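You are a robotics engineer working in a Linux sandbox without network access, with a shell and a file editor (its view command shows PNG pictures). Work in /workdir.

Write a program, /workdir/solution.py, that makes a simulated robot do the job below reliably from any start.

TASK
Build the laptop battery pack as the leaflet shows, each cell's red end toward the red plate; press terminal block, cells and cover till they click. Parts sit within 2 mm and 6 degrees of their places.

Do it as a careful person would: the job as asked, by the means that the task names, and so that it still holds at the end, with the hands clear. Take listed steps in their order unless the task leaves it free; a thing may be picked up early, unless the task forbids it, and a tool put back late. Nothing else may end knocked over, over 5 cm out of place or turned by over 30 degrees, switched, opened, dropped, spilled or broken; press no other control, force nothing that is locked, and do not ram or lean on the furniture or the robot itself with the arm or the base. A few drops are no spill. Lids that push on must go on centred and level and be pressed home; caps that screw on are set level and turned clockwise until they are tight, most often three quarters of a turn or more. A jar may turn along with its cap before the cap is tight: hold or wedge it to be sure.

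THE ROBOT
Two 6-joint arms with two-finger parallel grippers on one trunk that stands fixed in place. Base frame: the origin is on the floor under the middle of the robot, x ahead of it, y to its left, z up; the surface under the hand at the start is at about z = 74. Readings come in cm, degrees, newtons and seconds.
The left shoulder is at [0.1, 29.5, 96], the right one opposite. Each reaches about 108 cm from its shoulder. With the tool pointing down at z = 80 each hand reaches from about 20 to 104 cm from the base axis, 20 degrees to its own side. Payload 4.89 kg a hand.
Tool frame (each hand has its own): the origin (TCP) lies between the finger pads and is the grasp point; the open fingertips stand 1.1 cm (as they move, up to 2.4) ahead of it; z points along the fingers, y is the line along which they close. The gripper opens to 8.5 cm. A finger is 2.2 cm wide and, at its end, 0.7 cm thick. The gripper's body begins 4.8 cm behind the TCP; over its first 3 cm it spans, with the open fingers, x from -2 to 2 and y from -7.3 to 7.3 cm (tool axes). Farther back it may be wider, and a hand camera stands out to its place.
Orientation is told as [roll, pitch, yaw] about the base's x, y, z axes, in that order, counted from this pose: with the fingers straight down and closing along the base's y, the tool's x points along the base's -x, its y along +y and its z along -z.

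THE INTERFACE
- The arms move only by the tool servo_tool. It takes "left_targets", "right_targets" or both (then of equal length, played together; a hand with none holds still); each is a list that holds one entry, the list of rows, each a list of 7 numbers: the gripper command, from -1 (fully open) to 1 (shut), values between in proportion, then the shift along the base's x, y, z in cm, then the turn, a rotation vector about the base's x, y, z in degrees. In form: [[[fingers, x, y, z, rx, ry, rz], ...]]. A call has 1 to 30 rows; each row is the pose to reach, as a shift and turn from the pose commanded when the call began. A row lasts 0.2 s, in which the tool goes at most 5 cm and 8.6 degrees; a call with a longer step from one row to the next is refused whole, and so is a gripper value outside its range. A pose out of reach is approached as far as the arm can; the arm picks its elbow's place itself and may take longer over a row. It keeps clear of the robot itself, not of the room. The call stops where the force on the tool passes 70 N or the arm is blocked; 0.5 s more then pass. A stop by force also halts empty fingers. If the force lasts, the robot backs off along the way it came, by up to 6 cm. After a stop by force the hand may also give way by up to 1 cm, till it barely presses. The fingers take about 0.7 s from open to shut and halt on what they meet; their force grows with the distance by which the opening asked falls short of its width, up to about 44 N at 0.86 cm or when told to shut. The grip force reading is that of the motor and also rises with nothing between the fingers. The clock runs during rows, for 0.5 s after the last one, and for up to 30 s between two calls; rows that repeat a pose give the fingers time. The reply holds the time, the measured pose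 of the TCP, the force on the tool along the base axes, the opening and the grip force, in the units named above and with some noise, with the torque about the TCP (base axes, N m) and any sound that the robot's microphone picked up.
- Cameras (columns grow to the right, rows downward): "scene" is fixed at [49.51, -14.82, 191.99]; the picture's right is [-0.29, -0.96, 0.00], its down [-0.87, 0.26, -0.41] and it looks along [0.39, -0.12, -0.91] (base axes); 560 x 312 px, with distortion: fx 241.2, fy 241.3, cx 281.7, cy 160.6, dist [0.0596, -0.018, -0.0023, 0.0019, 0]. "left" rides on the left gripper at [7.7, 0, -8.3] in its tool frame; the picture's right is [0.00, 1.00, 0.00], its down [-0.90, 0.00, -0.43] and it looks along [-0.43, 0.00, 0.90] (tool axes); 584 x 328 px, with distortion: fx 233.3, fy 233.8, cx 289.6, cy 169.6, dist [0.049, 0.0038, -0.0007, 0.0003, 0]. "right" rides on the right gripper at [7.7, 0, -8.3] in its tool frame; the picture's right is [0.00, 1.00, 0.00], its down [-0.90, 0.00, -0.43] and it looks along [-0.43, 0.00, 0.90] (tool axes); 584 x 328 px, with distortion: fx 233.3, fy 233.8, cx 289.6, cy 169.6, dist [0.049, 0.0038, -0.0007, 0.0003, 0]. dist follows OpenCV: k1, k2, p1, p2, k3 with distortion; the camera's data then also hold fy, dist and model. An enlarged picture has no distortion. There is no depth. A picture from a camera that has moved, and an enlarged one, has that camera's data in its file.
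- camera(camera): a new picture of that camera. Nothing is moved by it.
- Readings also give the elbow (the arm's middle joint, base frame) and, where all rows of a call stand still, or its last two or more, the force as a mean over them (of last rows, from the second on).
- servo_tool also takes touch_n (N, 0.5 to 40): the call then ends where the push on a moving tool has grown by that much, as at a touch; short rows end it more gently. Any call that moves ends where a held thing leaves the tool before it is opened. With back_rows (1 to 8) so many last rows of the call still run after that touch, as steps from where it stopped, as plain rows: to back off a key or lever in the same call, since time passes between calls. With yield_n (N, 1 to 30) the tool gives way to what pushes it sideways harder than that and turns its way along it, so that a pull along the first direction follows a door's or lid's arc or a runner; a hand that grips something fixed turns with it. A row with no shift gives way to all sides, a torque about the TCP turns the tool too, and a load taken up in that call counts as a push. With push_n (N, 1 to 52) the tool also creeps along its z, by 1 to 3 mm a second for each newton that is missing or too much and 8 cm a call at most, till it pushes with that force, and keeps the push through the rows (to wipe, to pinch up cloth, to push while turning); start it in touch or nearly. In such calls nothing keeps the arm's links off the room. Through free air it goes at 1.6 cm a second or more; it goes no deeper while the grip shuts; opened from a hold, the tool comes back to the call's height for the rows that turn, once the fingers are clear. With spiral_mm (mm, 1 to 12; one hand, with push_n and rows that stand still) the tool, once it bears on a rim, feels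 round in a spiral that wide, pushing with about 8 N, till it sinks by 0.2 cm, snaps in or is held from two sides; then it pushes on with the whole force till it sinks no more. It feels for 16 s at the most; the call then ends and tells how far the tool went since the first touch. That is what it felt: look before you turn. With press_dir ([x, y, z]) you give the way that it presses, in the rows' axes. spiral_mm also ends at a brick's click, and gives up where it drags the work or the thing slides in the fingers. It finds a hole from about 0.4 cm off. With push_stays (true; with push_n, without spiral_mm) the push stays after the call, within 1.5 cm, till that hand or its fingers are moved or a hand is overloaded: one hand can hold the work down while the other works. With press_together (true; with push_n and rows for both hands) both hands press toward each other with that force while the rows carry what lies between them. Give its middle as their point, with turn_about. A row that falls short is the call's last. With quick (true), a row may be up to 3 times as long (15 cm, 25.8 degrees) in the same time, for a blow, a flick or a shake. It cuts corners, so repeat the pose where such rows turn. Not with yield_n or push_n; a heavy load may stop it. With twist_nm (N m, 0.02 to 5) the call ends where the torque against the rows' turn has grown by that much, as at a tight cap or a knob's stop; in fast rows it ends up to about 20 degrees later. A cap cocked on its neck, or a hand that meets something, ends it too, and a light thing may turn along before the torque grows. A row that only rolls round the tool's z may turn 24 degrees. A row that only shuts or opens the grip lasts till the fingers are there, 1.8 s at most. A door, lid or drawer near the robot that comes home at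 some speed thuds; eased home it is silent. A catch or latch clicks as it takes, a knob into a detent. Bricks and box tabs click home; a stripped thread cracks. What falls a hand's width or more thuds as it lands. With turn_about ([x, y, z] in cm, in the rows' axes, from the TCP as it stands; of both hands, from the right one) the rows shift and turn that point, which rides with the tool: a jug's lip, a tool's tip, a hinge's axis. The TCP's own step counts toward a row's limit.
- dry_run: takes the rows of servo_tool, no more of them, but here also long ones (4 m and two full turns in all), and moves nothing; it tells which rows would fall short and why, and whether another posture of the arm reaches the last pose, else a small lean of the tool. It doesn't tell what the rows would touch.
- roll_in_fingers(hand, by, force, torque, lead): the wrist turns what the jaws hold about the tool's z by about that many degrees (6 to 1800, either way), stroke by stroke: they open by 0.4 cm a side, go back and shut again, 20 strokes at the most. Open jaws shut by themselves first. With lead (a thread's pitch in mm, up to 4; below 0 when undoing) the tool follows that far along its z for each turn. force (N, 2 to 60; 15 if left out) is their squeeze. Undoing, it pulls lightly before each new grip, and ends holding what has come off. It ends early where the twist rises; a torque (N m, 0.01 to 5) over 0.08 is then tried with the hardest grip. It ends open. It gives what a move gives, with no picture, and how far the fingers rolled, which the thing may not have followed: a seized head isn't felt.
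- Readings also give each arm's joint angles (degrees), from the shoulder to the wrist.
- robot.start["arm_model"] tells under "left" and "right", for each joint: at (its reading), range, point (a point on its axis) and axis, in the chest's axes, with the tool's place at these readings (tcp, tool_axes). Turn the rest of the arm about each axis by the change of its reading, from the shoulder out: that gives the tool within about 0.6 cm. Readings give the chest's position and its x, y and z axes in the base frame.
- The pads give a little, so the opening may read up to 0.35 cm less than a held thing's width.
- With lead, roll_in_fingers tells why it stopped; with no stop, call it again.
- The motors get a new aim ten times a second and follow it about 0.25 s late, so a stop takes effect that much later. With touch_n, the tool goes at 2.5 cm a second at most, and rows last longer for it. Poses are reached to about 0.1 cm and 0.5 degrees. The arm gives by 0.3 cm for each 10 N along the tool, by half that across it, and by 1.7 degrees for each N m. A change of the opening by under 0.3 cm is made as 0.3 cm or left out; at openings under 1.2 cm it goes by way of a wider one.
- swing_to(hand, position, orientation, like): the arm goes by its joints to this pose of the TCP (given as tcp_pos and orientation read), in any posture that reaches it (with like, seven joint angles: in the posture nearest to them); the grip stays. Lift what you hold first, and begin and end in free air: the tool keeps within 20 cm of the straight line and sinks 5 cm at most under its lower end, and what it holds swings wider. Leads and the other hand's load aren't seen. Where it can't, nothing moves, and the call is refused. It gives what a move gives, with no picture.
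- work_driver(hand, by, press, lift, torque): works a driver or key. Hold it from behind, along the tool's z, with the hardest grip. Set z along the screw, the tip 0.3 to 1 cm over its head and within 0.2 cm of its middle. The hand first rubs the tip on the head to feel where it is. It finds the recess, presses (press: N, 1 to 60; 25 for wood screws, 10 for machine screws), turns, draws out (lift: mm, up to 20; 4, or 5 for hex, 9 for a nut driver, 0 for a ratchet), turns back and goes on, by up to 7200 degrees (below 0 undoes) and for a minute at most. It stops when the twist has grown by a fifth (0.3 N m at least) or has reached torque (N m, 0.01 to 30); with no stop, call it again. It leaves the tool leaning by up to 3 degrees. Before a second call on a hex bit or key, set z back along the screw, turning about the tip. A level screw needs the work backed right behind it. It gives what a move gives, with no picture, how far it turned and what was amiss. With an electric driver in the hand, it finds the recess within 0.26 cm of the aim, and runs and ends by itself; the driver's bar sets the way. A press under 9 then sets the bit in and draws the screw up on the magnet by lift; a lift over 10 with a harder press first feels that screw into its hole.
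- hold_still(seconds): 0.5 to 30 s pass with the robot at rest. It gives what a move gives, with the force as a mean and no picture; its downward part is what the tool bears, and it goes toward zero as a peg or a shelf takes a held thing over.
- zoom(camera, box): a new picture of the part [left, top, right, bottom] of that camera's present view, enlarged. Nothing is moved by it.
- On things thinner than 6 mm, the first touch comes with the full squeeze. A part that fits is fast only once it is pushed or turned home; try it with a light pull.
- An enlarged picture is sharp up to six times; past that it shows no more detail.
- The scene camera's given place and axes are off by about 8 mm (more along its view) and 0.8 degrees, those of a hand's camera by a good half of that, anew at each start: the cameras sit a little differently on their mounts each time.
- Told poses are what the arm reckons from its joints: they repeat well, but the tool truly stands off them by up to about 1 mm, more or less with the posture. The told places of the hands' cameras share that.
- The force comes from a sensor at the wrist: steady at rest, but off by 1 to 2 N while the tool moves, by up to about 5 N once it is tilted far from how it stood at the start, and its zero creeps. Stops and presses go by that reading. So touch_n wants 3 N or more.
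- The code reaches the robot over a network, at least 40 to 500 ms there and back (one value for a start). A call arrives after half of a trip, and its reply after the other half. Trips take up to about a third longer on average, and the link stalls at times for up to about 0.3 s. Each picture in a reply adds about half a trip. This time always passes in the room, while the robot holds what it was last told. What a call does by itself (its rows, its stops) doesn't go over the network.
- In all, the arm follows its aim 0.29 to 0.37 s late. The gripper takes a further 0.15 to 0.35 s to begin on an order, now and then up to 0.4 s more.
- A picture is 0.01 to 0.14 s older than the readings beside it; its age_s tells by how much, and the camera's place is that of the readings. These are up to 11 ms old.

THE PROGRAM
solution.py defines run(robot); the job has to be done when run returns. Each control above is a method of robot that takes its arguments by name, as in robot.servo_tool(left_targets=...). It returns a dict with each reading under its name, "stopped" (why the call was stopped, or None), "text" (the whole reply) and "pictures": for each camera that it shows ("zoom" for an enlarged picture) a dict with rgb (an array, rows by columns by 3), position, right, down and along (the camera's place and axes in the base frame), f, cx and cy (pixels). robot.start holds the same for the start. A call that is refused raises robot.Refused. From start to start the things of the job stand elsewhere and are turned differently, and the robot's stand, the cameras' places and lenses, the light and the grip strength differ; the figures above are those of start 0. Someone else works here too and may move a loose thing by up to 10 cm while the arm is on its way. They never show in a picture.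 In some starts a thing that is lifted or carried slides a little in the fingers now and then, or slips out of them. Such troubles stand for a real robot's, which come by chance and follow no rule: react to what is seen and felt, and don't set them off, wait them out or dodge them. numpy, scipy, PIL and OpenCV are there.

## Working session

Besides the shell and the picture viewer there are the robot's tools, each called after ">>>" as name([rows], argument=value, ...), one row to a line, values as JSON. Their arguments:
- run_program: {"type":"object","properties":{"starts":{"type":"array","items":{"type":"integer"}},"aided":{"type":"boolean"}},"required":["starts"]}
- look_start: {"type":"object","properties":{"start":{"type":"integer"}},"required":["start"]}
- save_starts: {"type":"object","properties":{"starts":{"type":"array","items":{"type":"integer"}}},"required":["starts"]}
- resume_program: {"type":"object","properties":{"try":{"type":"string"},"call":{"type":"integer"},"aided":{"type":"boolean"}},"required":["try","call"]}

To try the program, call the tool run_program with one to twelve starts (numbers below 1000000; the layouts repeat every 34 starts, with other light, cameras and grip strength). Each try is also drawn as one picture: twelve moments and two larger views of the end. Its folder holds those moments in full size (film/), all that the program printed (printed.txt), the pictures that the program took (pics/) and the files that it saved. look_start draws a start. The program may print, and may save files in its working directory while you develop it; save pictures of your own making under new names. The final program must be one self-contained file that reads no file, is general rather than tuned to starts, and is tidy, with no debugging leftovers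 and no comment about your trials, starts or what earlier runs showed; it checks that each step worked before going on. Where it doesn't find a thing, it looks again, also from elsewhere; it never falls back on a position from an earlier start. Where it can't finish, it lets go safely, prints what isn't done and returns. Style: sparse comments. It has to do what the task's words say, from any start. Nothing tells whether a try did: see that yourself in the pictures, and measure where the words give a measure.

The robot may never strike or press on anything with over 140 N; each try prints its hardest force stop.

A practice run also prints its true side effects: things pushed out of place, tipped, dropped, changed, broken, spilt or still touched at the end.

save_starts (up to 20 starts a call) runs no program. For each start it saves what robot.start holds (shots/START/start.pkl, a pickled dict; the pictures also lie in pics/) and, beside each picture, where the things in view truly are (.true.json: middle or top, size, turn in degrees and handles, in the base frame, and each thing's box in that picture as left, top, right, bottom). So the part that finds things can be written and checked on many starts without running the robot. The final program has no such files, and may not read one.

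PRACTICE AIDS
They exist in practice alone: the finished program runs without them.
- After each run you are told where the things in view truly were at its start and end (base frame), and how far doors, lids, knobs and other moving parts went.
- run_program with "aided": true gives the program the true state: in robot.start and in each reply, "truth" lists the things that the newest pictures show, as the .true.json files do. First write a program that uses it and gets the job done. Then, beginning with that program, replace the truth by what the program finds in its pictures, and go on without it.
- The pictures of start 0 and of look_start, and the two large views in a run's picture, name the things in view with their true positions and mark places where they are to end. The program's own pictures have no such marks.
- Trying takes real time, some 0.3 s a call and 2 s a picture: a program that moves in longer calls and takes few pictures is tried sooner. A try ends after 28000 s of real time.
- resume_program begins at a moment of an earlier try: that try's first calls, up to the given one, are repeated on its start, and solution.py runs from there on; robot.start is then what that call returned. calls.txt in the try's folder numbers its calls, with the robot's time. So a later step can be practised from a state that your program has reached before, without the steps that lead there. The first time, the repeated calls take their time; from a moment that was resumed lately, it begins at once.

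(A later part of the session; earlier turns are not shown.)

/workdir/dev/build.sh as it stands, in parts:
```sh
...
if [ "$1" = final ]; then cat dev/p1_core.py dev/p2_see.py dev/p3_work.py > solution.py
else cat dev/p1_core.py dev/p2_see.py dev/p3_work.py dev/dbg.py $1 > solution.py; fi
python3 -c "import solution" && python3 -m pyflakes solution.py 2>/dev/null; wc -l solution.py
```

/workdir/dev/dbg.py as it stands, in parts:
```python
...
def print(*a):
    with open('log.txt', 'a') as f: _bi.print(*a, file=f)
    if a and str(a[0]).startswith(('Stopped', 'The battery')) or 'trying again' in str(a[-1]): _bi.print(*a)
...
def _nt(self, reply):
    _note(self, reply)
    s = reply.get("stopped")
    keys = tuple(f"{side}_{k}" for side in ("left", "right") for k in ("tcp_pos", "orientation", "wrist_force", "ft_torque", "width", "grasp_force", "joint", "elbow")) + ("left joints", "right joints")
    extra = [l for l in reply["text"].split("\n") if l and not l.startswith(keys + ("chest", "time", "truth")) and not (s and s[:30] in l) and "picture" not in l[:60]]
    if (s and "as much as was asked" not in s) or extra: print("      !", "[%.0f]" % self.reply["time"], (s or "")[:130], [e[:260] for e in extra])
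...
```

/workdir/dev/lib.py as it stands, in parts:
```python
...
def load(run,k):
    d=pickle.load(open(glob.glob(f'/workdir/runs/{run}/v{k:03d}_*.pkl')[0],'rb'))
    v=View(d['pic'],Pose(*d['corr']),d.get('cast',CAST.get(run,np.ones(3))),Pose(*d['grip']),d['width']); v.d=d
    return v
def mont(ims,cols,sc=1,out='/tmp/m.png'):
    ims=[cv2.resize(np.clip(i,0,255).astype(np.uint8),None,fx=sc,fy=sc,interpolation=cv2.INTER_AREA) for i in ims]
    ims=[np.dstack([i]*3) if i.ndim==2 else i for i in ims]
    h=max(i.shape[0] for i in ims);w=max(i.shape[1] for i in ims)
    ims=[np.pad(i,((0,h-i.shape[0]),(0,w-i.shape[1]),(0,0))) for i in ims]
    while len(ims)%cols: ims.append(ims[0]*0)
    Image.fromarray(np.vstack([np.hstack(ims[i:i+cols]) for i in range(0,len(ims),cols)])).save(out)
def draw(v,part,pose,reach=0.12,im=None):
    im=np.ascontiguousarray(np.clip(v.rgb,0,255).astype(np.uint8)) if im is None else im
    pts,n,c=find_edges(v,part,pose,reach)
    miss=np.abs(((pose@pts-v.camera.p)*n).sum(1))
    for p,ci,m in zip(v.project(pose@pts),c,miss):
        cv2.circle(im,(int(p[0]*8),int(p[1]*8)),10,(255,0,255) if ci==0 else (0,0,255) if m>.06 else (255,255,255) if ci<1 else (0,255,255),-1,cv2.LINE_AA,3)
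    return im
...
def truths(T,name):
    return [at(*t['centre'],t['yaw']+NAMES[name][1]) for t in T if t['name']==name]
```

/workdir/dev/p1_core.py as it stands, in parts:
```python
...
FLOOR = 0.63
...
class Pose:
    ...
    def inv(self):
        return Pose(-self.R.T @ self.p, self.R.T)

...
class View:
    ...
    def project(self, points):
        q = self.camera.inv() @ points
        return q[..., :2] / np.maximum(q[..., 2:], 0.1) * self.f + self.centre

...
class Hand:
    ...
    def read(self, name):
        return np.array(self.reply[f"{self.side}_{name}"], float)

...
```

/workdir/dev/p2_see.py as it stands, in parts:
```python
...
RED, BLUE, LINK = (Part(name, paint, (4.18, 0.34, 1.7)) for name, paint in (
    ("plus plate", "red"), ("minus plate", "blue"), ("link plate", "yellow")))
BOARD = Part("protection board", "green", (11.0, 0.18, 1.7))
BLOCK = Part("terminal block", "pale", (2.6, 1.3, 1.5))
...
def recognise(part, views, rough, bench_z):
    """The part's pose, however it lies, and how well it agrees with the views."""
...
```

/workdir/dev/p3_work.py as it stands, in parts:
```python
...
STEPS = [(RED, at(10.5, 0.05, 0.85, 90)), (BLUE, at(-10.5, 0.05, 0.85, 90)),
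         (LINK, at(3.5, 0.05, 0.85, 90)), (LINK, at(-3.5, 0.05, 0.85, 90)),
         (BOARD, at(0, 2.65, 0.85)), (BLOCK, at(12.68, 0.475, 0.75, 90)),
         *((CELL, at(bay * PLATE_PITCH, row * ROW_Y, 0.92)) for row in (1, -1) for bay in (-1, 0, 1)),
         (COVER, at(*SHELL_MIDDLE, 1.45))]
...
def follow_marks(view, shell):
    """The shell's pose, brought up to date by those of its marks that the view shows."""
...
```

```bash
cd /workdir; cut -c1-170 runs/010_start12/log.txt
```

```text
      ! [7]  ['1.47 times; it has an f, cx and cy of its own']
      ! [7]  ['3.76 times; it has an f, cx and cy of its own']
      ! [15]  ['2.00 times; it has an f, cx and cy of its own']
      ! [17]  ['1.78 times; it has an f, cx and cy of its own']
      ! [21]  ['1.78 times; it has an f, cx and cy of its own']
      ! [25]  ['1.78 times; it has an f, cx and cy of its own']
      ! [28]  ['2.00 times; it has an f, cx and cy of its own']
      ! [32]  ['2.45 times; it has an f, cx and cy of its own']
      ! [36]  ['left_mean force: [0.41, -0.51, -0.4]', 'right_mean force: [0.12, 0.14, 0.82]']
shell (51.97 -21.99 74.73 | 0.0 0.0 -89.9) corr (0.03 -0.25 0.17 | -0.5 0.3 -0.0) cast [1.05 1.   0.94] [(array([1.01, 0.53, 0.47]), -90.0)]
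[41 v8] ===== 0 plus plate
      ! [44]  ['1.58 times; it has an f, cx and cy of its own']
      ! [46]  ['1.58 times; it has an f, cx and cy of its own']
      ! [50]  ['1.59 times; it has an f, cx and cy of its own']
      ! [53]  ['1.58 times; it has an f, cx and cy of its own']
[53 v12] survey plus:0.78,0.43 minu:0.94 link:0.93,0.85 prot:0.89,0.39 term:0.89,0.69 cell:0.99,0.99,0.99,0.98,0.91,0.89,0.25 cove:0.94,0.48
      ! [70]  ['2.85 times; it has an f, cx and cy of its own']
[70 v13]  rec1 (-12.20 -10.25 0.31 | 4.9 4.0 86.7) 0.77 true-est [ 0.2  -0.24  0.4 ] yaw -2.8 tilt 0
      ! [73]  ['2.35 times; it has an f, cx and cy of its own']
[73 v14]  rec2 (-11.91 -10.09 0.66 | 0.1 0.1 84.2) 0.85 true-est [0.04 0.01 0.01] yaw -0.3 tilt 0
[73 v14]  hold (0.00 0.00 2.55 | 0.0 0.0 180.0) open 1.74 True yaw 174
      ! [80]  ['left_mean force: [0.55, -0.66, -0.76]', 'right_mean force: [0.08, 0.2, -0.12]']
      ! [91]  ['2.34 times; it has an f, cx and cy of its own']
[91 v15]  inhand (0.01 -0.00 -0.01 | -0.0 0.0 -0.0) true-est [-0.   -0.02  0.03] yaw -0.3 tilt 1
      marks 3 (0.01 -0.02 0.00 | 0.0 0.0 0.0) [array([1.  , 0.55, 0.47])]
[95 v15]  lower True (-0.04 -0.02 -0.06 | -0.2 -0.4 0.1) [ 0.7 -0.1  1.4]
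      ! [97]  ['left_mean force: [0.58, 0.09, 0.02]', 'right_mean force: [0.4, -0.1, 0.75]']
      ! [101]  ['2.83 times; it has an f, cx and cy of its own']
      marks 4 (0.02 0.00 0.00 | 0.0 0.0 -0.0) [array([0.98, 0.55, 0.47])]
[101 v16]  sits True (-0.07 -0.00 0.01 | 0.7 -0.6 0.4) 0.87 true-est [-0.03  0.02 -0.08] yaw -0.1 tilt 0
[101 v16] ===== 1 minus plate
      ! [108]  ['2.85 times; it has an f, cx and cy of its own']
[108 v17]  rec1 (-15.52 -9.94 0.58 | 39.0 19.3 95.4) 0.79 true-est [ 0.15 -0.22  0.37] yaw -11.6 tilt 0
      ! [117]  ['2.37 times; it has an f, cx and cy of its own']
[117 v18]  rec2 (-15.08 -9.72 0.72 | -0.0 -0.1 83.9) 0.74 true-est [ 0.    0.06 -0.05] yaw -0.0 tilt 0
      ! [126]  ['2.34 times; it has an f, cx and cy of its own']
[126 v19]  rec2 (-15.09 -9.72 0.71 | -0.2 -0.1 84.1) 0.85 true-est [ 0.01  0.05 -0.04] yaw -0.2 tilt 0
[126 v19]  hold (0.00 0.00 2.55 | 0.0 0.0 180.0) open 1.74 True yaw 174
      ! [132]  ['left_mean force: [0.24, 0.08, 0.03]', 'right_mean force: [0.56, 0.23, 0.11]']
      ! [142]  ['2.34 times; it has an f, cx and cy of its own']
[142 v20]  inhand (0.14 -0.04 0.05 | 0.0 0.1 -0.0) true-est [-0.06  0.01 -0.12] yaw -0.1 tilt 3
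      marks 3 (0.02 0.05 0.00 | 0.0 0.0 -0.0) [array([0.97, 0.5 , 0.47])]
[147 v20]  lower True (0.05 0.07 0.08 | -0.0 0.0 -0.0) [0.4 0.  0.6]
      ! [149]  ['left_mean force: [0.04, -0.02, -0.08]', 'right_mean force: [0.27, -0.1, 0.19]']
      ! [152]  ['2.85 times; it has an f, cx and cy of its own']
      marks 4 (-0.06 -0.01 0.00 | 0.0 0.0 -0.1) [array([1.03, 0.51, 0.47])]
[152 v21]  sits True (0.16 0.24 -0.00 | 3.7 -1.3 -4.9) 0.56 true-est [ 0.17  0.07 -0.08] yaw -0.1 tilt 0
[152 v21] ===== 2 link plate
      ! [160]  ['2.86 times; it has an f, cx and cy of its own']
[160 v22]  rec1 (-8.94 -10.60 0.30 | 0.3 0.9 85.7) 0.78 true-est [ 0.24 -0.23  0.37] yaw -1.8 tilt 0
      ! [163]  ['2.35 times; it has an f, cx and cy of its own']
[163 v23]  rec2 (-8.70 -10.47 0.67 | 0.4 0.1 84.1) 0.81 true-est [ 0.09 -0.01 -0.  ] yaw -0.2 tilt 0
[163 v23]  hold (0.00 0.00 2.55 | 0.0 0.0 180.0) open 1.74 True yaw 174
      ! [169]  ['left_mean force: [0.48, -0.57, -0.99]', 'right_mean force: [0.39, 0.02, -0.08]']
      ! [179]  ['2.35 times; it has an f, cx and cy of its own']
[179 v24]  inhand (0.02 0.01 -0.01 | 0.0 0.0 0.0) true-est [-0.01 -0.01 -0.02] yaw -0.1 tilt 0
      marks 6 (-0.01 0.00 0.00 | 0.0 0.0 -0.1) [array([1.04, 0.51, 0.47])]
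[184 v24]  lower True (0.02 -0.03 -0.05 | -0.4 -0.0 0.1) [0.1 0.3 0.5]
      ! [186]  ['left_mean force: [0.34, -0.02, -0.22]', 'right_mean force: [-0.14, 0.06, 0.12]']
      ! [190]  ['2.84 times; it has an f, cx and cy of its own']
      marks 8 (0.04 -0.02 0.00 | 0.0 0.0 -0.0) [array([0.99, 0.53, 0.47])]
[190 v25]  sits True (-0.04 -0.02 0.01 | 0.5 -0.5 0.3) 0.90 true-est [-0.02  0.01 -0.08] yaw 0.0 tilt 0
[190 v25] ===== 3 link plate
      ! [197]  ['2.86 times; it has an f, cx and cy of its own']
[197 v26]  rec1 (-18.64 -9.55 0.58 | 21.1 10.6 90.2) 0.81 true-est [ 0.15 -0.36  0.27] yaw -6.2 tilt 0
      ! [205]  ['2.34 times; it has an f, cx and cy of its own']
[205 v27]  rec2 (-18.25 -9.45 0.70 | 0.1 0.0 84.2) 0.71 true-est [ 0.08 -0.03 -0.03] yaw -0.2 tilt 0
      ! [214]  ['2.34 times; it has an f, cx and cy of its own']
[214 v28]  rec2 (-18.25 -9.44 0.68 | -0.3 0.1 84.2) 0.84 true-est [ 0.07 -0.04 -0.01] yaw -0.2 tilt 0
[214 v28]  hold (0.00 0.00 2.55 | 0.0 0.0 180.0) open 1.74 True yaw 174
      ! [220]  ['left_mean force: [0.58, -0.28, -0.33]', 'right_mean force: [0.41, 0.26, 0.29]']
      ! [230]  ['2.34 times; it has an f, cx and cy of its own']
[230 v29]  inhand (0.02 0.00 -0.01 | 0.0 0.0 0.0) true-est [-0.01 -0.02  0.  ] yaw 0.2 tilt 1
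      marks 6 (-0.01 0.01 0.00 | 0.0 0.0 0.0) [array([1.01, 0.51, 0.47])]
[235 v29]  lower True (0.07 -0.01 -0.05 | -0.1 0.1 -0.2) [-0.1 -0.1  0.7]
      ! [237]  ['left_mean force: [-0.21, -1.02, -0.65]', 'right_mean force: [-0.03, -0.2, 0.12]']
      ! [241]  ['2.84 times; it has an f, cx and cy of its own']
      marks 8 (-0.02 0.00 0.00 | 0.0 0.0 0.0) [array([1.02, 0.51, 0.47])]
[241 v30]  sits True (0.01 0.00 0.01 | -0.7 -0.5 -0.2) 0.89 true-est [ 0.06 -0.02 -0.08] yaw -0.0 tilt 0
[241 v30] ===== 4 protection board
      ! [248]  ['1.74 times; it has an f, cx and cy of its own']
[248 v31]  rec1 (-21.39 -9.15 0.71 | 0.3 -0.1 84.1) 0.79 true-est [ 0.07  0.   -0.15] yaw -0.1 tilt 0
      ! [250]  ['1.44 times; it has an f, cx and cy of its own']
[250 v32]  rec2 (-21.44 -9.16 0.62 | 0.1 -0.2 84.1) 0.77 true-est [ 0.08 -0.05 -0.05] yaw -0.1 tilt 0
[250 v32]  hold (0.00 0.00 2.54 | 0.0 0.0 180.0) open 1.58 True yaw 174
      ! [257]  ['left_mean force: [-0.32, -1.09, -0.76]', 'right_mean force: [0.17, 0.08, 0.04]']
      ! [271]  ['1.45 times; it has an f, cx and cy of its own']
[271 v33]  inhand (0.09 0.02 0.09 | -0.0 0.3 -0.0) true-est [-0.08 -0.07 -0.03] yaw -0.1 tilt 0
      marks 3 (-0.00 0.00 0.00 | 0.0 0.0 -0.1) [array([1.03, 0.51, 0.47])]
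[276 v33]  lower True (0.01 0.06 0.01 | 0.2 -0.2 0.1) [0.7 0.  1. ]
      ! [278]  ['left_mean force: [-0.16, -0.76, -0.55]', 'right_mean force: [0.44, -0.06, 0.26]']
      ! [282]  ['1.74 times; it has an f, cx and cy of its own']
      marks 8 (-0.01 0.02 0.00 | 0.0 0.0 0.2) [array([1.04, 0.58, 0.47])]
[282 v34]  sits True (0.02 0.04 -0.01 | 0.4 -0.2 0.0) 0.79 true-est [ 0.05  0.13 -0.08] yaw -0.2 tilt 0
[282 v34] ===== 5 terminal block
      ! [289]  ['3.99 times; it has an f, cx and cy of its own']
[289 v35]  rec1 (-20.71 1.77 0.06 | -0.3 0.0 -97.8) 1.06 true-est [-0.07 -0.06 -0.1 ] yaw 0.6 tilt 0
      ! [292]  ['3.23 times; it has an f, cx and cy of its own']
[292 v36]  rec2 (-20.68 1.80 0.11 | -0.6 0.0 -97.5) 1.09 true-est [-0.04 -0.08 -0.14] yaw 0.4 tilt 0
[292 v36]  hold (0.00 0.00 2.66 | 0.0 0.0 -90.0) open 4.00 True yaw 83
      ! [298]  ['left_mean force: [0.31, -1.44, -0.96]', 'right_mean force: [0.25, 0.48, 0.21]']
      ! [310]  ['2.76 times; it has an f, cx and cy of its own']
[310 v37]  inhand (-0.02 -0.03 0.02 | -0.0 0.0 0.0) true-est [ 0.01 -0.03 -0.12] yaw -0.1 tilt 1
      marks 0 (0.00 0.00 0.00 | 0.0 0.0 0.0) [array([1.04, 0.58, 0.47])]
[315 v37]  lower True (0.00 -0.02 0.12 | 0.2 -0.2 -0.1) [0.5 0.1 1.3]
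      ! [317]  ['left_mean force: [0.18, -1.09, -1.16]', 'right_mean force: [0.35, -0.18, 0.69]']
      ! [325]  ['left_mean force: [0.45, -0.93, -1.35]', 'right_mean force: [-4.57, 0.19, 21.12]', 'heard: snap']
      press 26 z 3.76 [-5.4  0.4 24.2] [-0.06  0.19 -0.03]
[326 v37]  pressed -0.13
      ! [328]  ['2.99 times; it has an f, cx and cy of its own']
      marks 0 (0.00 0.00 0.00 | 0.0 0.0 0.0) [array([1.04, 0.58, 0.47])]
[328 v38]  sits True (-0.03 0.08 -0.02 | 5.9 1.6 -0.4) 0.82 true-est [ 0.07 -0.06 -0.08] yaw -0.2 tilt 0
[328 v38] ===== 6 cell
      ! [336]  ['2.07 times; it has an f, cx and cy of its own']
[336 v39]  rec1 (-2.36 -13.05 0.25 | 0.0 -0.2 62.8) 1.00 true-est [ 0.02  0.06 -0.08] yaw 0.1 tilt 0
      ! [339]  ['1.69 times; it has an f, cx and cy of its own']
[339 v40]  rec2 (-2.38 -13.04 0.30 | 0.0 -0.3 62.6) 1.00 true-est [ 0.02  0.03 -0.13] yaw 0.2 tilt 0
[339 v40]  hold (0.00 0.00 2.14 | 0.0 0.0 180.0) open 3.22 True yaw 153
      ! [345]  ['left_mean force: [0.33, -0.21, -0.79]', 'right_mean force: [0.31, 0.63, -0.16]']
      ! [351]  ['1.98 times; it has an f, cx and cy of its own']
[351 v41]  inhand (0.02 -0.02 -0.02 | 0.0 0.1 0.1) true-est [ 0.03  0.07 -0.07] yaw -0.4 tilt 1
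      marks 1 (-0.00 0.03 0.00 | 0.0 0.0 -0.0) [array([1.04, 0.55, 0.47])]
[355 v41]  lower True (-0.03 -0.04 1.23 | 0.1 0.0 -0.0) [ 0.2  0.6 -0.4]
      ! [357]  ['left_mean force: [-0.12, -0.06, -0.98]', 'right_mean force: [0.23, 0.37, -0.03]']
      ! [365]  ['left_mean force: [-0.08, -0.1, -1.21]', 'right_mean force: [-3.3, -1.14, 22.18]', 'heard: snap']
      press 26 z 4.05 [-4.4 -1.  27.1] [-0.04  0.14  0.01]
[366 v41]  pressed -0.17
      ! [368]  ['2.40 times; it has an f, cx and cy of its own']
      marks 2 (0.04 -0.01 0.00 | 0.0 0.0 0.0) [array([0.91, 0.56, 0.47])]
[368 v42]  sits True (-0.01 0.01 -0.01 | 0.0 -0.1 -0.1) 0.97 true-est [-0.09  0.   -0.05] yaw -0.2 tilt 3
[368 v42] ===== 7 cell
      ! [371]  ['2.07 times; it has an f, cx and cy of its own']
[371 v43]  rec1 (-7.46 10.90 0.25 | 0.0 0.8 144.0) 0.91 true-est [ 0.05 -0.06 -0.08] yaw -0.1 tilt 0
      ! [373]  ['1.69 times; it has an f, cx and cy of its own']
[373 v44]  rec2 (-7.47 10.92 0.23 | 0.0 0.4 144.4) 0.91 true-est [ 0.03 -0.05 -0.06] yaw -0.6 tilt 0
[373 v44]  hold (-0.00 0.00 2.14 | 0.0 0.0 0.0) open 3.22 True yaw 55
      ! [379]  ['left_mean force: [0.66, 0.2, -0.97]', 'right_mean force: [0.39, 0.46, -0.2]']
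      ! [388]  ['1.98 times; it has an f, cx and cy of its own']
[388 v45]  inhand (-0.01 -0.02 0.00 | -0.0 -0.1 0.1) true-est [ 0.06  0.   -0.01] yaw -0.3 tilt 2
      marks 1 (-0.05 -0.02 0.00 | 0.0 0.0 0.0) [array([0.96, 0.57, 0.47])]
[392 v45]  lower True (-0.01 -0.06 1.19 | -0.1 -0.1 0.1) [ 0.7  0.2 -0.4]
      ! [394]  ['left_mean force: [0.58, -0.2, -1.07]', 'right_mean force: [0.55, 0.37, -0.19]']
      ! [402]  ['left_mean force: [0.66, -0.25, -1.16]', 'right_mean force: [-2.88, -0.63, 22.19]', 'heard: snap']
      press 26 z 4.06 [-4.6 -0.4 27.5] [-0.04  0.14 -0.03]
[403 v45]  pressed -0.16
      ! [405]  ['2.40 times; it has an f, cx and cy of its own']
      marks 2 (0.01 0.01 0.00 | 0.0 0.0 -0.0) [array([0.95, 0.56, 0.47])]
[405 v46]  sits True (-0.01 0.01 -0.02 | -0.0 1.0 0.1) 0.87 true-est [-0.04  0.09 -0.05] yaw -0.2 tilt 0
[405 v46] ===== 8 cell
      ! [412]  ['2.07 times; it has an f, cx and cy of its own']
[412 v47]  rec1 (11.18 -20.01 0.27 | -0.0 -0.4 13.5) 1.00 true-est [ 0.02  0.04 -0.1 ] yaw -0.7 tilt 0
      ! [414]  ['1.69 times; it has an f, cx and cy of its own']
[414 v48]  rec2 (11.15 -20.06 0.18 | 0.0 0.1 13.3) 1.00 true-est [ 0.06  0.08 -0.01] yaw -0.5 tilt 0
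[414 v48]  hold (-0.00 0.00 2.14 | 0.0 0.0 180.0) open 3.22 True yaw 103
      ! [420]  ['left_mean force: [0.02, -0.96, -0.55]', 'right_mean force: [0.34, 0.08, 0.08]']
      ! [426]  ['1.98 times; it has an f, cx and cy of its own']
[426 v49]  inhand (0.01 0.00 0.01 | -0.0 0.2 0.0) true-est [ 0.03 -0.01  0.04] yaw -0.2 tilt 1
      marks 1 (0.02 -0.01 0.00 | 0.0 0.0 -0.0) [array([0.93, 0.57, 0.47])]
[430 v49]  lower True (-0.03 0.01 1.24 | -0.1 -0.2 0.1) [ 0.5 -0.4 -0.5]
      ! [432]  ['left_mean force: [-0.19, -0.48, -0.6]', 'right_mean force: [0.66, -0.18, -0.17]']
      ! [440]  ['left_mean force: [0.09, -0.58, -0.66]', 'right_mean force: [-4.81, -0.95, 22.25]', 'heard: snap']
      press 26 z 4.06 [-6.  -0.9 26.4] [0.05 0.24 0.  ]
[441 v49]  pressed -0.16
      ! [443]  ['2.40 times; it has an f, cx and cy of its own']
      marks 3 (-0.01 0.00 0.00 | 0.0 0.0 -0.0) [array([0.94, 0.57, 0.47])]
[443 v50]  sits True (-0.00 0.01 0.00 | -0.0 -0.2 0.0) 0.81 true-est [-0.06  0.08 -0.05] yaw -0.1 tilt 5
[443 v50] ===== 9 cell
      ! [451]  ['2.07 times; it has an f, cx and cy of its own']
[451 v51]  rec1 (-11.11 -18.71 0.29 | 0.0 -0.4 145.3) 1.00 true-est [-0.   -0.01 -0.12] yaw 0.5 tilt 0
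      ! [453]  ['1.69 times; it has an f, cx and cy of its own']
[453 v52]  rec2 (-11.12 -18.73 0.24 | 0.0 -0.1 145.6) 1.00 true-est [ 0.   -0.04 -0.07] yaw 0.3 tilt 0
[453 v52]  hold (-0.00 0.00 2.14 | 0.0 0.0 180.0) open 3.22 True yaw -124
      ! [459]  ['left_mean force: [0.42, -0.1, -0.83]', 'right_mean force: [0.78, -0.33, -0.41]']
      ! [470]  ['1.98 times; it has an f, cx and cy of its own']
[470 v53]  inhand (0.01 -0.01 -0.01 | 0.0 0.0 0.1) true-est [ 0.01 -0.02 -0.06] yaw 0.0 tilt 2
      marks 1 (-0.03 0.03 0.00 | 0.0 0.0 -0.1) [array([0.97, 0.54, 0.47])]
[475 v53]  lower True (0.03 -0.03 1.17 | 0.1 -0.1 -0.1) [ 0.   0.  -0.1]
      ! [476]  ['left_mean force: [0.55, -0.42, -0.92]', 'right_mean force: [0.22, 0.23, -0.27]']
      ! [484]  ['left_mean force: [0.52, -0.78, -0.74]', 'right_mean force: [-2.16, -2.07, 21.9]', 'heard: snap']
      press 26 z 4.03 [-3.1 -1.2 25.1] [-0.03  0.14  0.01]
[486 v53]  pressed -0.19
      ! [487]  ['2.40 times; it has an f, cx and cy of its own']
      marks 0 (0.00 0.00 0.00 | 0.0 0.0 0.0) [array([0.97, 0.54, 0.47])]
[487 v54]  sits True (0.02 0.01 0.00 | 0.0 -0.1 -0.0) 0.96 true-est [-0.03  0.03 -0.05] yaw -0.1 tilt 3
[487 v54] ===== 10 cell
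      ! [493]  ['2.82 times; it has an f, cx and cy of its own']
[493 v55]  rec1 (23.42 0.77 0.27 | 0.0 0.6 -36.2) 0.81 true-est [-0.06 -0.   -0.1 ] yaw -0.9 tilt 56
      ! [495]  ['2.32 times; it has an f, cx and cy of its own']
[495 v56]  rec2 (23.41 0.78 0.26 | 0.0 0.3 -36.2) 0.78 true-est [-0.05 -0.   -0.1 ] yaw -0.8 tilt 56
[495 v56]  hold (-0.00 0.50 1.51 | 0.0 0.0 90.0) open 7.90 False yaw -36
      ! [501]  ['left_mean force: [0.59, -0.71, -0.91]', 'right_mean force: [0.36, 0.18, -0.16]']
      ! [510]  ['left_mean force: [0.07, -0.18, -1.13]', 'right_mean force: [0.36, -0.29, -0.23]']
[512 v56]  aside (27.50 6.75 0.28 | -0.0 0.0 0.0)
      ! [516]  ['2.07 times; it has an f, cx and cy of its own']
[516 v57]  rec1 (27.42 6.75 0.25 | -0.0 0.9 -0.1) 0.93 true-est [ 0.06  0.06 -0.08] yaw -1.0 tilt 58
      ! [518]  ['1.70 times; it has an f, cx and cy of its own']
[518 v58]  rec2 (27.45 6.76 0.22 | -0.0 0.8 -0.4) 0.93 true-est [ 0.03  0.04 -0.05] yaw -0.7 tilt 58
[518 v58]  hold (0.00 -0.00 2.14 | 0.0 0.0 0.0) open 3.22 True yaw -90
      ! [524]  ['left_mean force: [-0.54, -0.56, -0.72]', 'right_mean force: [0.17, -0.04, 0.04]']
      ! [531]  ['1.98 times; it has an f, cx and cy of its own']
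[531 v59]  inhand (-0.00 -0.03 0.01 | -0.0 -0.2 0.1) true-est [ 0.04 -0.01 -0.04] yaw -0.3 tilt 58
      marks 1 (-0.02 -0.03 0.00 | 0.0 0.0 0.0) [array([0.99, 0.57, 0.47])]
[535 v59]  lower True (-0.03 -0.02 1.22 | -0.0 -0.2 0.2) [ 0.1 -0.5 -0.3]
      ! [536]  ['left_mean force: [-0.12, -0.27, -0.77]', 'right_mean force: [0.45, 0.0, -0.24]']
      ! [544]  ['left_mean force: [-0.13, -0.21, -0.47]', 'right_mean force: [-3.46, -0.75, 21.98]', 'heard: snap']
      press 26 z 4.04 [-4.8 -0.8 28. ] [0.01 0.15 0.01]
[546 v59]  pressed -0.18
      ! [547]  ['2.40 times; it has an f, cx and cy of its own']
      marks 0 (0.00 0.00 0.00 | 0.0 0.0 0.0) [array([0.99, 0.57, 0.47])]
[547 v60]  sits True (0.00 -0.00 -0.00 | 0.0 1.1 -0.2) 0.93 true-est [-0.02  0.05 -0.05] yaw -0.1 tilt 61
[547 v60] ===== 11 cell
      ! [553]  ['2.06 times; it has an f, cx and cy of its own']
[553 v61]  rec1 (23.22 -1.53 0.24 | 0.0 0.6 145.1) 0.90 true-est [ 0.07 -0.03 -0.07] yaw -0.2 tilt 65
      ! [560]  ['1.69 times; it has an f, cx and cy of its own']
[560 v62]  rec2 (23.23 -1.52 0.23 | 0.0 -0.0 145.5) 0.93 true-est [ 0.07 -0.02 -0.06] yaw -0.6 tilt 65
[560 v62]  hold (-0.00 0.00 2.14 | 0.0 0.0 180.0) open 3.22 True yaw -124
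      ! [566]  ['left_mean force: [-0.14, -0.5, -0.93]', 'right_mean force: [0.63, 0.36, -0.31]']
      ! [578]  ['1.98 times; it has an f, cx and cy of its own']
[578 v63]  inhand (0.04 -0.03 -0.03 | -0.0 0.1 0.0) true-est [ 0.04 -0.01 -0.05] yaw -0.0 tilt 67
      marks 1 (0.05 -0.01 0.00 | 0.0 0.0 -0.0) [array([0.94, 0.58, 0.47])]
[582 v63]  lower True (-0.01 -0.01 1.11 | -0.3 0.2 -0.0) [ 0.7  0.  -0.5]
      ! [584]  ['left_mean force: [0.4, -0.67, -0.92]', 'right_mean force: [0.56, 0.24, -0.05]']
      ! [592]  ['left_mean force: [0.16, -0.81, -0.95]', 'right_mean force: [-2.89, 0.28, 21.78]', 'heard: snap']
      press 26 z 4.06 [-2.9  0.5 24.3] [ 0.08  0.19 -0.01]
[593 v63]  pressed -0.16
      ! [595]  ['2.40 times; it has an f, cx and cy of its own']
      marks 0 (0.00 0.00 0.00 | 0.0 0.0 0.0) [array([0.94, 0.58, 0.47])]
[595 v64]  sits True (-0.01 0.02 0.00 | 0.0 -0.3 0.4) 0.84 true-est [-0.06  0.05 -0.05] yaw -0.1 tilt 67
[595 v64] ===== 12 cover
      ! [601]  ['1.09 times; it has an f, cx and cy of its own']
[601 v65]  rec1 (16.14 12.14 -0.02 | 0.0 0.3 12.1) 0.84 true-est [ 0.04  0.12 -0.11] yaw -0.2 tilt 0
      ! [604]  ['1.02 times; it has an f, cx and cy of its own']
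[604 v66]  rec2 (16.15 12.17 -0.05 | 0.4 -0.0 11.9) 0.93 true-est [ 0.02  0.08 -0.08] yaw -0.0 tilt 0
[604 v66]  hold (0.00 0.00 1.61 | 0.0 0.0 0.0) open 7.00 True yaw -78
      ! [610]  ['left_mean force: [0.84, -0.79, -0.66]', 'right_mean force: [0.31, 0.15, 1.01]']
      ! [615]  ['1.02 times; it has an f, cx and cy of its own']
[615 v67]  inhand (0.02 -0.07 0.03 | -0.0 -0.1 0.0) true-est [-0.01  0.03 -0.11] yaw -0.1 tilt 1
      marks 0 (0.00 0.00 0.00 | 0.0 0.0 0.0) [array([0.94, 0.58, 0.47])]
[620 v67]  lower True (-0.08 -0.07 0.48 | -0.0 -0.8 -0.2) [ 0.6  1.1 -0.7]
      ! [622]  ['left_mean force: [0.8, -0.46, -0.56]', 'right_mean force: [-3.79, -0.77, 17.39]', 'heard: snap']
      press 25 z 3.03 [-4.8 -1.8 22.7] [0.04 0.24 0.03]
      ! [624]  ['left_mean force: [0.47, -0.21, -0.45]', 'right_mean force: [0.64, 0.11, -0.16]']
      ! [633]  ['left_mean force: [0.18, -0.25, -0.16]', 'right_mean force: [-4.92, -1.22, 21.77]']
      press 26 z 4.33 [-6.1 -1.6 25.6] [-0.02  0.14  0.  ]
[634 v67]  pressed -0.11
      ! [641]  ['left_mean force: [-0.54, -0.68, -0.29]', 'right_mean force: [-4.45, -2.05, 21.72]']
      press 26 z 4.32 [-5.4 -2.5 25.1] [-0.1   0.21 -0.04]
[642 v67]  pressed -0.12
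      ! [650]  ['left_mean force: [-0.27, 0.15, 0.27]', 'right_mean force: [-4.78, -0.43, 22.23]']
      press 26 z 4.32 [-5.6 -0.3 26. ] [0.01 0.21 0.02]
[651 v67]  pressed -0.12
      ! [654]  ['1.35 times; it has an f, cx and cy of its own']
      marks 0 (0.00 0.00 0.00 | 0.0 0.0 0.0) [array([0.94, 0.58, 0.47])]
[654 v68]  sits True (-0.03 -0.02 0.07 | -0.0 0.5 0.0) 0.79 true-est [-0.06  0.1  -0.08] yaw -0.1 tilt 0
The battery pack is built.
```

```bash
cd /workdir && python3 - <<'E'
s=open('dev/dbg.py').read()
s=s.replace('("left joints", "right joints")','("left joints", "right joints", "left_mean", "right_mean")').replace('and "picture" not in l[:60]','and "picture" not in l[:60] and "times; it has" not in l')
open('dev/dbg.py','w').write(s)
E
grep -v "times; it has" runs/010_start5/log.txt | sed -e "s/'left_mean force: [^']*', 'right_mean force: [^']*',\? \?//" | grep -v '\[\]$' | cut -c1-230 | awk '/===== 6 cell/{exit} {print}' | grep -v "marks"; grep -v "times; it has" runs/010_start5/log.txt | awk '/===== 6 cell/{p=1} p' | grep -E "inhand|slipped|left the|survey|lower F" | cut -c1-200
```

```text
shell (67.08 -32.05 74.74 | 0.0 0.0 -89.5) corr (-0.22 -0.12 -0.03 | 0.4 0.5 -1.1) cast [1.02 1.   0.92] [(array([0.96, 0.41, 0.46]), -90.0)]
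[38 v8] ===== 0 plus plate
[49 v12] survey plus:0.58,0.30 minu:0.93 link:0.84,0.66 prot:0.75 term:1.01,0.75 cell:0.98,0.97,0.97,0.97,0.97,0.96,0.26 cove:0.79,0.47
[65 v13]  rec1 (-11.72 -11.46 0.31 | 0.2 0.8 75.9) 0.77 true-est [ 0.14 -0.26  0.35] yaw -1.4 tilt 0
[68 v14]  rec2 (-11.41 -11.34 0.76 | -0.9 -0.2 74.4) 0.84 true-est [-0.06  0.01 -0.1 ] yaw 0.1 tilt 0
[68 v14]  hold (0.00 -0.00 2.55 | 0.0 0.0 180.0) open 1.74 True yaw 165
[84 v15]  inhand (0.01 0.01 -0.01 | 0.0 0.0 0.0) true-est [ 0.08  0.03 -0.14] yaw -0.4 tilt 2
[88 v15]  lower True (0.05 -0.04 0.07 | -0.1 0.1 -0.0) [0.3 0.9 0.4]
[94 v16]  sits True (0.08 -0.03 0.01 | 0.6 -0.7 0.5) 0.92 true-est [-0.01 -0.   -0.09] yaw -0.5 tilt 0
[94 v16] ===== 1 minus plate
[100 v17]  rec1 (-14.88 -10.56 0.30 | 0.2 0.9 75.9) 0.79 true-est [ 0.19 -0.24  0.36] yaw -1.5 tilt 0
[103 v18]  rec2 (-14.56 -10.44 0.74 | -1.1 -0.1 74.3) 0.81 true-est [ 0.    0.04 -0.09] yaw 0.2 tilt 0
[103 v18]  hold (0.00 0.00 2.55 | 0.0 0.0 180.0) open 1.74 True yaw 165
[118 v19]  inhand (0.03 0.03 -0.02 | 0.0 0.0 0.0) true-est [ 0.05 -0.05 -0.15] yaw 0.2 tilt 2
[122 v19]  lower True (-0.05 0.05 0.05 | -0.0 0.1 -0.2) [-0.1  0.   1.6]
[127 v20]  sits False (0.15 0.17 0.01 | 10.0 -1.6 -1.0) 0.54 true-est [-0.1  -0.   -0.09] yaw -0.5 tilt 0
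the minus plate is not in its seat - trying again
[139 v24] survey plus:0.29 minu:1.00 link:0.86,0.63 prot:0.74 term:1.04,0.74 cell:0.98,0.98,0.98,0.97,0.97,0.96,0.24 cove:0.80,0.43
[153 v25]  rec1 (-10.50 0.02 0.76 | -0.8 -0.2 89.8) 0.83 true-est [-0.08 -0.   -0.  ] yaw -0.4 tilt 0
[155 v26]  rec2 (-10.48 0.01 0.80 | -0.9 -0.2 89.8) 0.76 true-est [-0.06  0.01 -0.04] yaw -0.4 tilt 0
[155 v26]  hold (0.00 0.00 2.55 | 0.0 0.0 0.0) open 1.74 True yaw 0
[166 v27]  inhand (0.02 -0.02 0.01 | -0.0 0.0 0.0) true-est [-0.01  0.04 -0.02] yaw -0.4 tilt 1
[170 v27]  lower True (0.03 0.06 -0.03 | -0.1 -0.1 -0.1) [ 0.4 -0.6  1.6]
[175 v28]  sits True (0.15 0.24 -0.00 | 4.7 -1.8 -4.7) 0.51 true-est [ 0.01  0.08 -0.09] yaw -0.6 tilt 0
[175 v28] ===== 2 link plate
[181 v29]  rec1 (-8.75 -12.39 0.31 | 0.2 0.9 76.1) 0.80 true-est [ 0.2  -0.3   0.35] yaw -1.7 tilt 0
[183 v30]  rec2 (-8.43 -12.28 0.76 | -1.3 -0.1 74.3) 0.79 true-est [ 0.03 -0.01 -0.1 ] yaw 0.2 tilt 0
[183 v30]  hold (0.00 0.00 2.55 | 0.0 0.0 180.0) open 1.74 True yaw 165
the link plate slipped out of the fingers - trying again
[210 v34] survey plus:0.28 minu: link:0.73,0.49 prot:0.73 term:1.03,0.75 cell:0.98,0.98,0.97,0.97,0.96,0.96,0.24 cove:0.76,0.43
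[221 v35]  rec1 (-8.38 -6.43 0.22 | -0.4 0.1 75.0) 1.00 true-est [-0.04  0.06 -0.07] yaw -0.6 tilt 0
[223 v36]  rec2 (-8.42 -6.37 0.13 | -0.6 0.2 74.9) 0.94 true-est [-0.09  0.01  0.03] yaw -0.5 tilt 0
[223 v36]  hold (0.00 0.00 2.55 | 0.0 0.0 0.0) open 1.74 True yaw -14
[234 v37]  inhand (0.03 0.01 0.02 | -0.0 0.0 -0.0) true-est [-0.07  0.01  0.05] yaw -0.3 tilt 2
[238 v37]  lower True (0.00 0.02 -0.06 | -0.1 0.1 0.3) [-0.6 -0.4  0.9]
[243 v38]  sits True (-0.01 0.02 0.00 | 0.5 -0.2 0.6) 0.81 true-est [-0.09  0.1  -0.09] yaw 0.5 tilt 0
[243 v38] ===== 3 link plate
[250 v39]  rec1 (-17.95 -9.72 0.31 | 0.2 0.8 76.0) 0.79 true-est [ 0.12 -0.24  0.35] yaw -1.5 tilt 0
[252 v40]  rec2 (-17.64 -9.61 0.75 | -1.2 -0.2 74.3) 0.74 true-est [-0.05  0.04 -0.09] yaw 0.2 tilt 0
[252 v40]  hold (0.00 -0.00 2.55 | 0.0 0.0 180.0) open 1.74 True yaw 165
[268 v41]  inhand (0.02 0.01 -0.01 | 0.0 0.0 0.0) true-est [ 0.04  0.02 -0.13] yaw 0.2 tilt 3
[272 v41]  lower True (-0.02 0.02 0.04 | -0.0 -0.1 -0.2) [0.  0.4 1. ]
[278 v42]  sits True (0.13 0.05 -0.01 | 4.2 -3.5 -1.0) 0.74 true-est [-0.    0.03 -0.09] yaw -0.5 tilt 0
[278 v42] ===== 4 protection board
[280 v43]  rec1 (-20.74 -8.69 0.72 | 0.2 0.0 74.4) 0.70 true-est [-0.02  0.07 -0.16] yaw 0.1 tilt 0
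[283 v44]  rec2 (-20.72 -8.32 0.53 | -1.2 -0.0 74.3) 0.68 true-est [-0.38 -0.01  0.03] yaw 0.1 tilt 0
[283 v44]  hold (0.00 -0.00 2.54 | 0.0 0.0 0.0) open 1.58 True yaw -15
the protection board slipped out of the fingers - trying again
[305 v48] survey plus:0.30 minu: link: prot:0.94 term:1.04,0.76 cell:0.98,0.98,0.97,0.97,0.97,0.96,0.24 cove:0.80,0.45
[320 v49]  rec1 (-19.64 -8.89 2.85 | 24.1 -6.2 71.5) 0.76 true-est [-0.37 -0.03 -2.46] yaw 2.9 tilt 21
[322 v50]  rec2 (-19.87 -8.72 2.25 | 24.3 -15.2 67.4) 0.76 true-est [-0.69 -0.02 -1.71] yaw 7.0 tilt 21
[322 v50]  hold (0.00 -0.00 2.54 | 0.0 0.0 180.0) open 1.58 True yaw 158
the protection board was not gripped - trying again
[348 v54] survey plus:0.32 minu: link: prot:0.95 term:1.02,0.74 cell:0.99,0.98,0.97,0.97,0.96,0.96,0.24 cove:0.85,0.45
[359 v55]  rec1 (-20.70 -8.48 0.45 | 26.7 1.5 75.0) 0.88 true-est [-0.18 -0.08  0.16] yaw -0.5 tilt 21
[366 v56]  rec2 (-20.14 -8.82 1.69 | 27.0 11.7 80.6) 0.70 true-est [ 0.28 -0.07 -1.2 ] yaw -6.1 tilt 21
[369 v57]  rec2 (-20.18 -8.71 1.57 | 26.2 -9.4 69.8) 0.70 true-est [-0.3  -0.06 -1.06] yaw 4.7 tilt 21
[369 v57]  hold (0.42 0.00 2.70 | 0.0 -10.0 180.0) open 1.58 True yaw 165
the protection board was not gripped - trying again
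[394 v61] survey plus:0.33 minu: link: prot:0.94 term:1.02,0.76 cell:0.98,0.97,0.97,0.97,0.97,0.95,0.24 cove:0.82,0.45
[408 v62]  rec1 (-19.68 -8.89 2.80 | 23.2 -2.4 73.5) 0.73 true-est [-0.17 -0.01 -2.43] yaw 1.0 tilt 21
[410 v63]  rec2 (-20.12 -8.70 1.73 | 22.5 -15.6 67.7) 0.68 true-est [-0.49  0.01 -1.18] yaw 6.8 tilt 21
[413 v64]  rec2 (-20.24 -8.82 1.49 | 20.8 -11.3 70.0) 0.73 true-est [-0.18  0.04 -0.99] yaw 4.5 tilt 21
[413 v64]  hold (0.00 0.00 2.54 | 0.0 0.0 180.0) open 1.58 True yaw 161
the protection board was not gripped - trying again
[437 v68] survey plus:0.28 minu: link: prot:0.95 term:1.02,0.75 cell:0.98,0.98,0.98,0.97,0.96,0.96,0.25 cove:0.76,0.44
[452 v69]  rec1 (-19.66 -8.89 2.80 | 23.8 -3.2 73.1) 0.77 true-est [-0.21 -0.02 -2.43] yaw 1.4 tilt 21
[455 v70]  rec2 (-20.32 -8.96 1.44 | 21.2 -11.7 69.4) 0.70 true-est [-0.03  0.02 -0.96] yaw 5.1 tilt 21
[455 v70]  hold (0.93 -0.00 2.54 | 0.0 0.0 180.0) open 1.58 True yaw 160
the protection board was not gripped - trying again
[480 v74] survey plus:0.31 minu: link: prot:0.94 term:1.00,0.76 cell:0.98,0.98,0.98,0.97,0.96,0.94,0.24 cove:0.80,0.44
[494 v75]  rec1 (-19.69 -8.84 2.67 | 22.7 6.5 78.2) 0.74 true-est [ 0.2   0.04 -2.3 ] yaw -3.7 tilt 21
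[502 v76]  rec2 (-19.88 -8.91 2.33 | 24.7 16.1 81.8) 0.73 true-est [ 0.59 -0.01 -1.83] yaw -7.3 tilt 21
[502 v76]  hold (0.00 0.00 2.54 | 0.0 0.0 0.0) open 1.58 True yaw -8
the protection board was not gripped - trying again
[522 v80] survey plus:0.31 minu: link: prot:0.95 term:1.05,0.77 cell:0.99,0.98,0.98,0.97,0.97,0.97,0.25 cove:0.82,0.45
[537 v81]  rec1 (-19.64 -8.91 2.84 | 23.8 1.4 75.3) 0.74 true-est [ 0.01 -0.01 -2.49] yaw -0.8 tilt 21
[540 v82]  rec2 (-20.29 -8.86 1.42 | 22.0 -10.1 70.3) 0.69 true-est [-0.1   0.01 -0.93] yaw 4.2 tilt 21
[542 v83]  rec2 (-20.26 -8.83 1.52 | 24.7 -11.1 69.4) 0.75 true-est [-0.18 -0.05 -1.01] yaw 5.0 tilt 21
[542 v83]  hold (-0.94 0.00 2.54 | 0.0 0.0 180.0) open 1.58 True yaw 160
the protection board was not gripped - trying again
[567 v87] survey plus:0.30 minu: link: prot:0.92 term:1.02,0.74 cell:0.99,0.98,0.97,0.97,0.97,0.97,0.24 cove:0.83,0.48
[579 v88]  rec1 (-20.91 -8.62 0.65 | -20.8 0.3 74.5) 0.70 true-est [ 0.01  0.13 -0.05] yaw -0.1 tilt 21
[587 v89]  rec2 (-20.93 -8.61 0.61 | -21.5 0.2 74.4) 0.69 true-est [ 0.    0.09 -0.02] yaw 0.0 tilt 21
[587 v89]  hold (-0.00 0.00 2.54 | 0.0 0.0 180.0) open 1.58 True yaw 165
[607 v90]  inhand (0.02 -0.00 -0.00 | 0.0 0.0 0.1) true-est [ 0.04  0.05 -0.25] yaw -0.5 tilt 0
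[611 v90]  lower True (-0.02 0.08 0.14 | -0.1 0.0 -0.0) [0.2 0.7 1.2]
[616 v91]  sits True (0.04 0.04 0.00 | 0.1 0.6 -0.2) 0.63 true-est [ 0.02 -0.07 -0.09] yaw -0.4 tilt 0
[616 v91] ===== 5 terminal block
[621 v92]  rec1 (5.65 17.84 0.07 | 0.5 -0.1 22.7) 1.17 true-est [-0.05 -0.08 -0.11] yaw -1.1 tilt 0
[623 v93]  rec2 (5.64 17.82 0.09 | 0.3 -0.3 22.8) 0.95 true-est [-0.03 -0.07 -0.14] yaw -1.3 tilt 0
[623 v93]  hold (0.00 -0.00 2.66 | 0.0 0.0 90.0) open 4.00 True yaw 23
[636 v94]  inhand (0.28 0.00 -0.17 | -3.4 0.0 0.0) true-est [-0.35 -0.06  0.11] yaw -0.4 tilt 0
      ! [651] stopped in row 3 (right hand): it sank and bears again, or is held from two sides; the commanded pose is now the measured one ['the right tool went since the first touch: [0.15, -0.01, -0.73]']
[651 v94]  lower True (-0.07 -0.11 -0.06 | -0.3 -0.8 0.0) [0.3 0.7 1.9]
      ! [660]  ['heard: snap']
      press 26 z 3.75 [-4.1  1.9 24.8] [-0.05  0.28  0.06]
[662 v94]  pressed -0.14
[663 v95]  sits True (-0.10 -0.07 -0.02 | 0.5 -0.2 -0.3) 1.00 true-est [-0.19 -0.03 -0.09] yaw -0.4 tilt 0
[684 v98]  inhand (-0.03 0.03 -0.01 | 0.0 -0.1 0.0) true-est [-0.08 -0.07  0.02] yaw -0.4 tilt 1
      ! [714] stopped in row 5 (right hand): the held thing left the tool; the commanded pose is now the measured one []
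the cell slipped out of the fingers - trying again
[727 v105] survey plus:0.36 minu: link: prot:0.53 term:0.78 cell:0.98,0.98,0.97,0.97,0.95,0.51 cove:0.79,0.42
[761 v110]  inhand (-0.04 -0.00 -0.02 | -0.0 -0.0 0.2) true-est [-0.03 -0.11 -0.06] yaw 0.1 tilt 68
[795 v114]  inhand (-0.05 0.01 0.03 | -0.0 -0.1 0.2) true-est [-0.09 -0.06 -0.09] yaw -0.5 tilt 3
[832 v118]  inhand (-0.01 0.02 -0.01 | -0.0 -0.0 0.2) true-est [-0.09 -0.08 -0.08] yaw -0.2 tilt 2
[870 v122]  inhand (-0.02 0.01 -0.01 | -0.0 -0.0 0.2) true-est [ 0.03 -0.08 -0.07] yaw -0.6 tilt 1
[900 v128] survey plus:0.86 minu: link: prot:0.45 term:0.75 cell:0.96,0.49 cove:0.79,0.39
[936 v131]  inhand (0.01 0.02 -0.01 | -0.0 0.0 0.1) true-est [ 0.04 -0.08 -0.01] yaw -0.3 tilt 50
[966 v135]  inhand (-0.00 0.00 -0.01 | 0.0 0.3 0.1) true-est [-0.06 -0.04 -0.15] yaw -0.2 tilt 0
```

```bash
cd /workdir && cat > /tmp/a.py <<'E'
exec(open('/workdir/dev/lib.py').read())
ims=[];R='010_start5'
for ks in ((43,44),(49,50)):
    vs=[load(R,k) for k in ks]; sh=Pose(*vs[0].d['extra']['shell'])
    P=truths(vs[0].d['truth'],'protection board')[0]
    Q,s=recognise(BOARD,vs[:1],P,sh.p[2]-FLOOR);Q,s=recognise(BOARD,vs,Q,sh.p[2]-FLOOR);print(P.inv()@Q,s)
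    ims+=[draw(v,BOARD,Q) for v in vs]
v=load(R,20);sh=Pose(*v.d['extra']['shell']);ims.append(draw(v,BLUE,sh@STEPS[1][1]))
v=load(R,94);ims.append(draw(v,BLOCK,v.grip@Pose(*v.d['extra']['held'])))
mont(ims,2,0.9)
E
python3 /tmp/a.py
```

```text
(0.38 0.01 -0.02 | -1.0 -0.0 -0.1) 0.7196969696969697
(0.12 -0.61 1.51 | 25.2 -14.0 -6.6) 0.776793893129771
```

View /tmp/m.png

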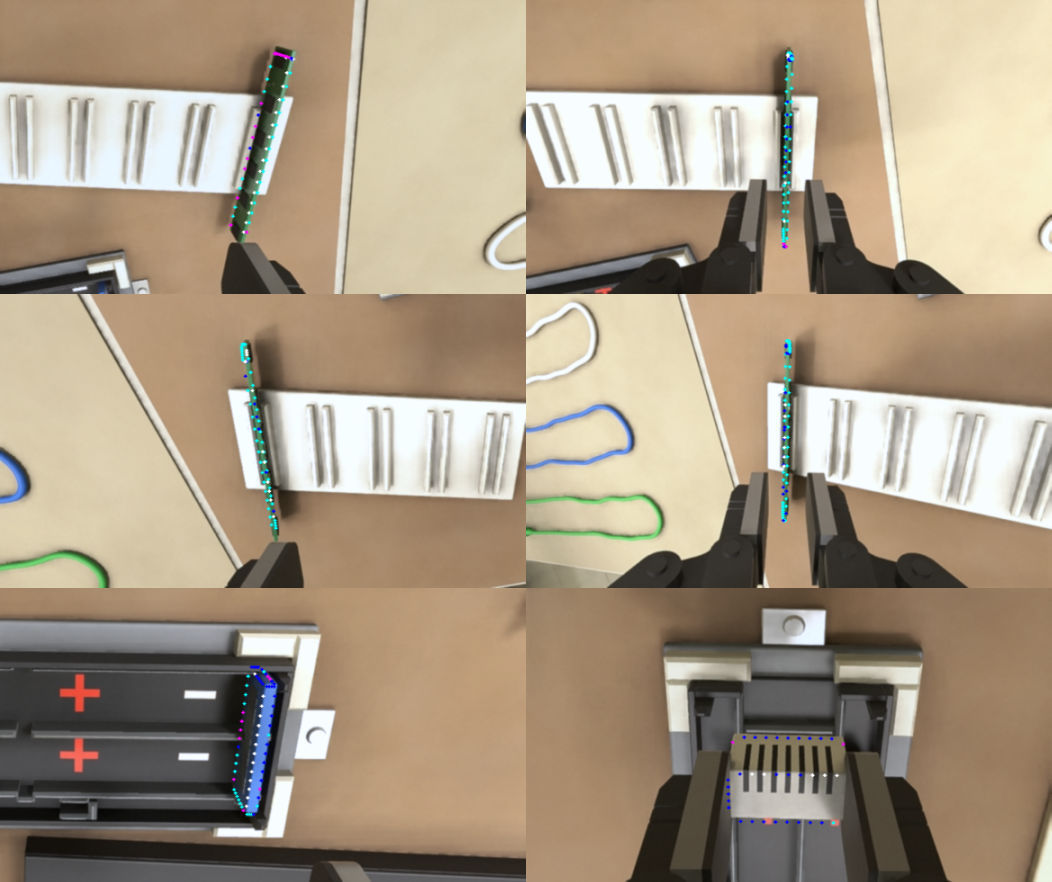

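```bash
cd /workdir && cat > /tmp/a.py <<'E'
exec(open('/workdir/dev/lib.py').read())
ims=[]
for R,k,i in (('010_start5',20,1),('010_start12',21,1),('010_start12',16,0),('010_start5',42,3)):
    v=load(R,k);sh=follow_marks(v,Pose(*v.d['extra']['shell']));g=sh@STEPS[i][1]
    u=v.project(g.p).astype(int)
    raw=np.ascontiguousarray(v.d['pic']['rgb']);im=draw(v,STEPS[i][0],g,im=raw.copy())
    for j in (raw,im): ims.append(cv2.resize(j[max(u[1]-100,0):u[1]+100,u[0]-32:u[0]+32],None,fx=2,fy=2,interpolation=cv2.INTER_CUBIC))
mont(ims,8,1)
E
python3 /tmp/a.py
```

```text
(no output)
```

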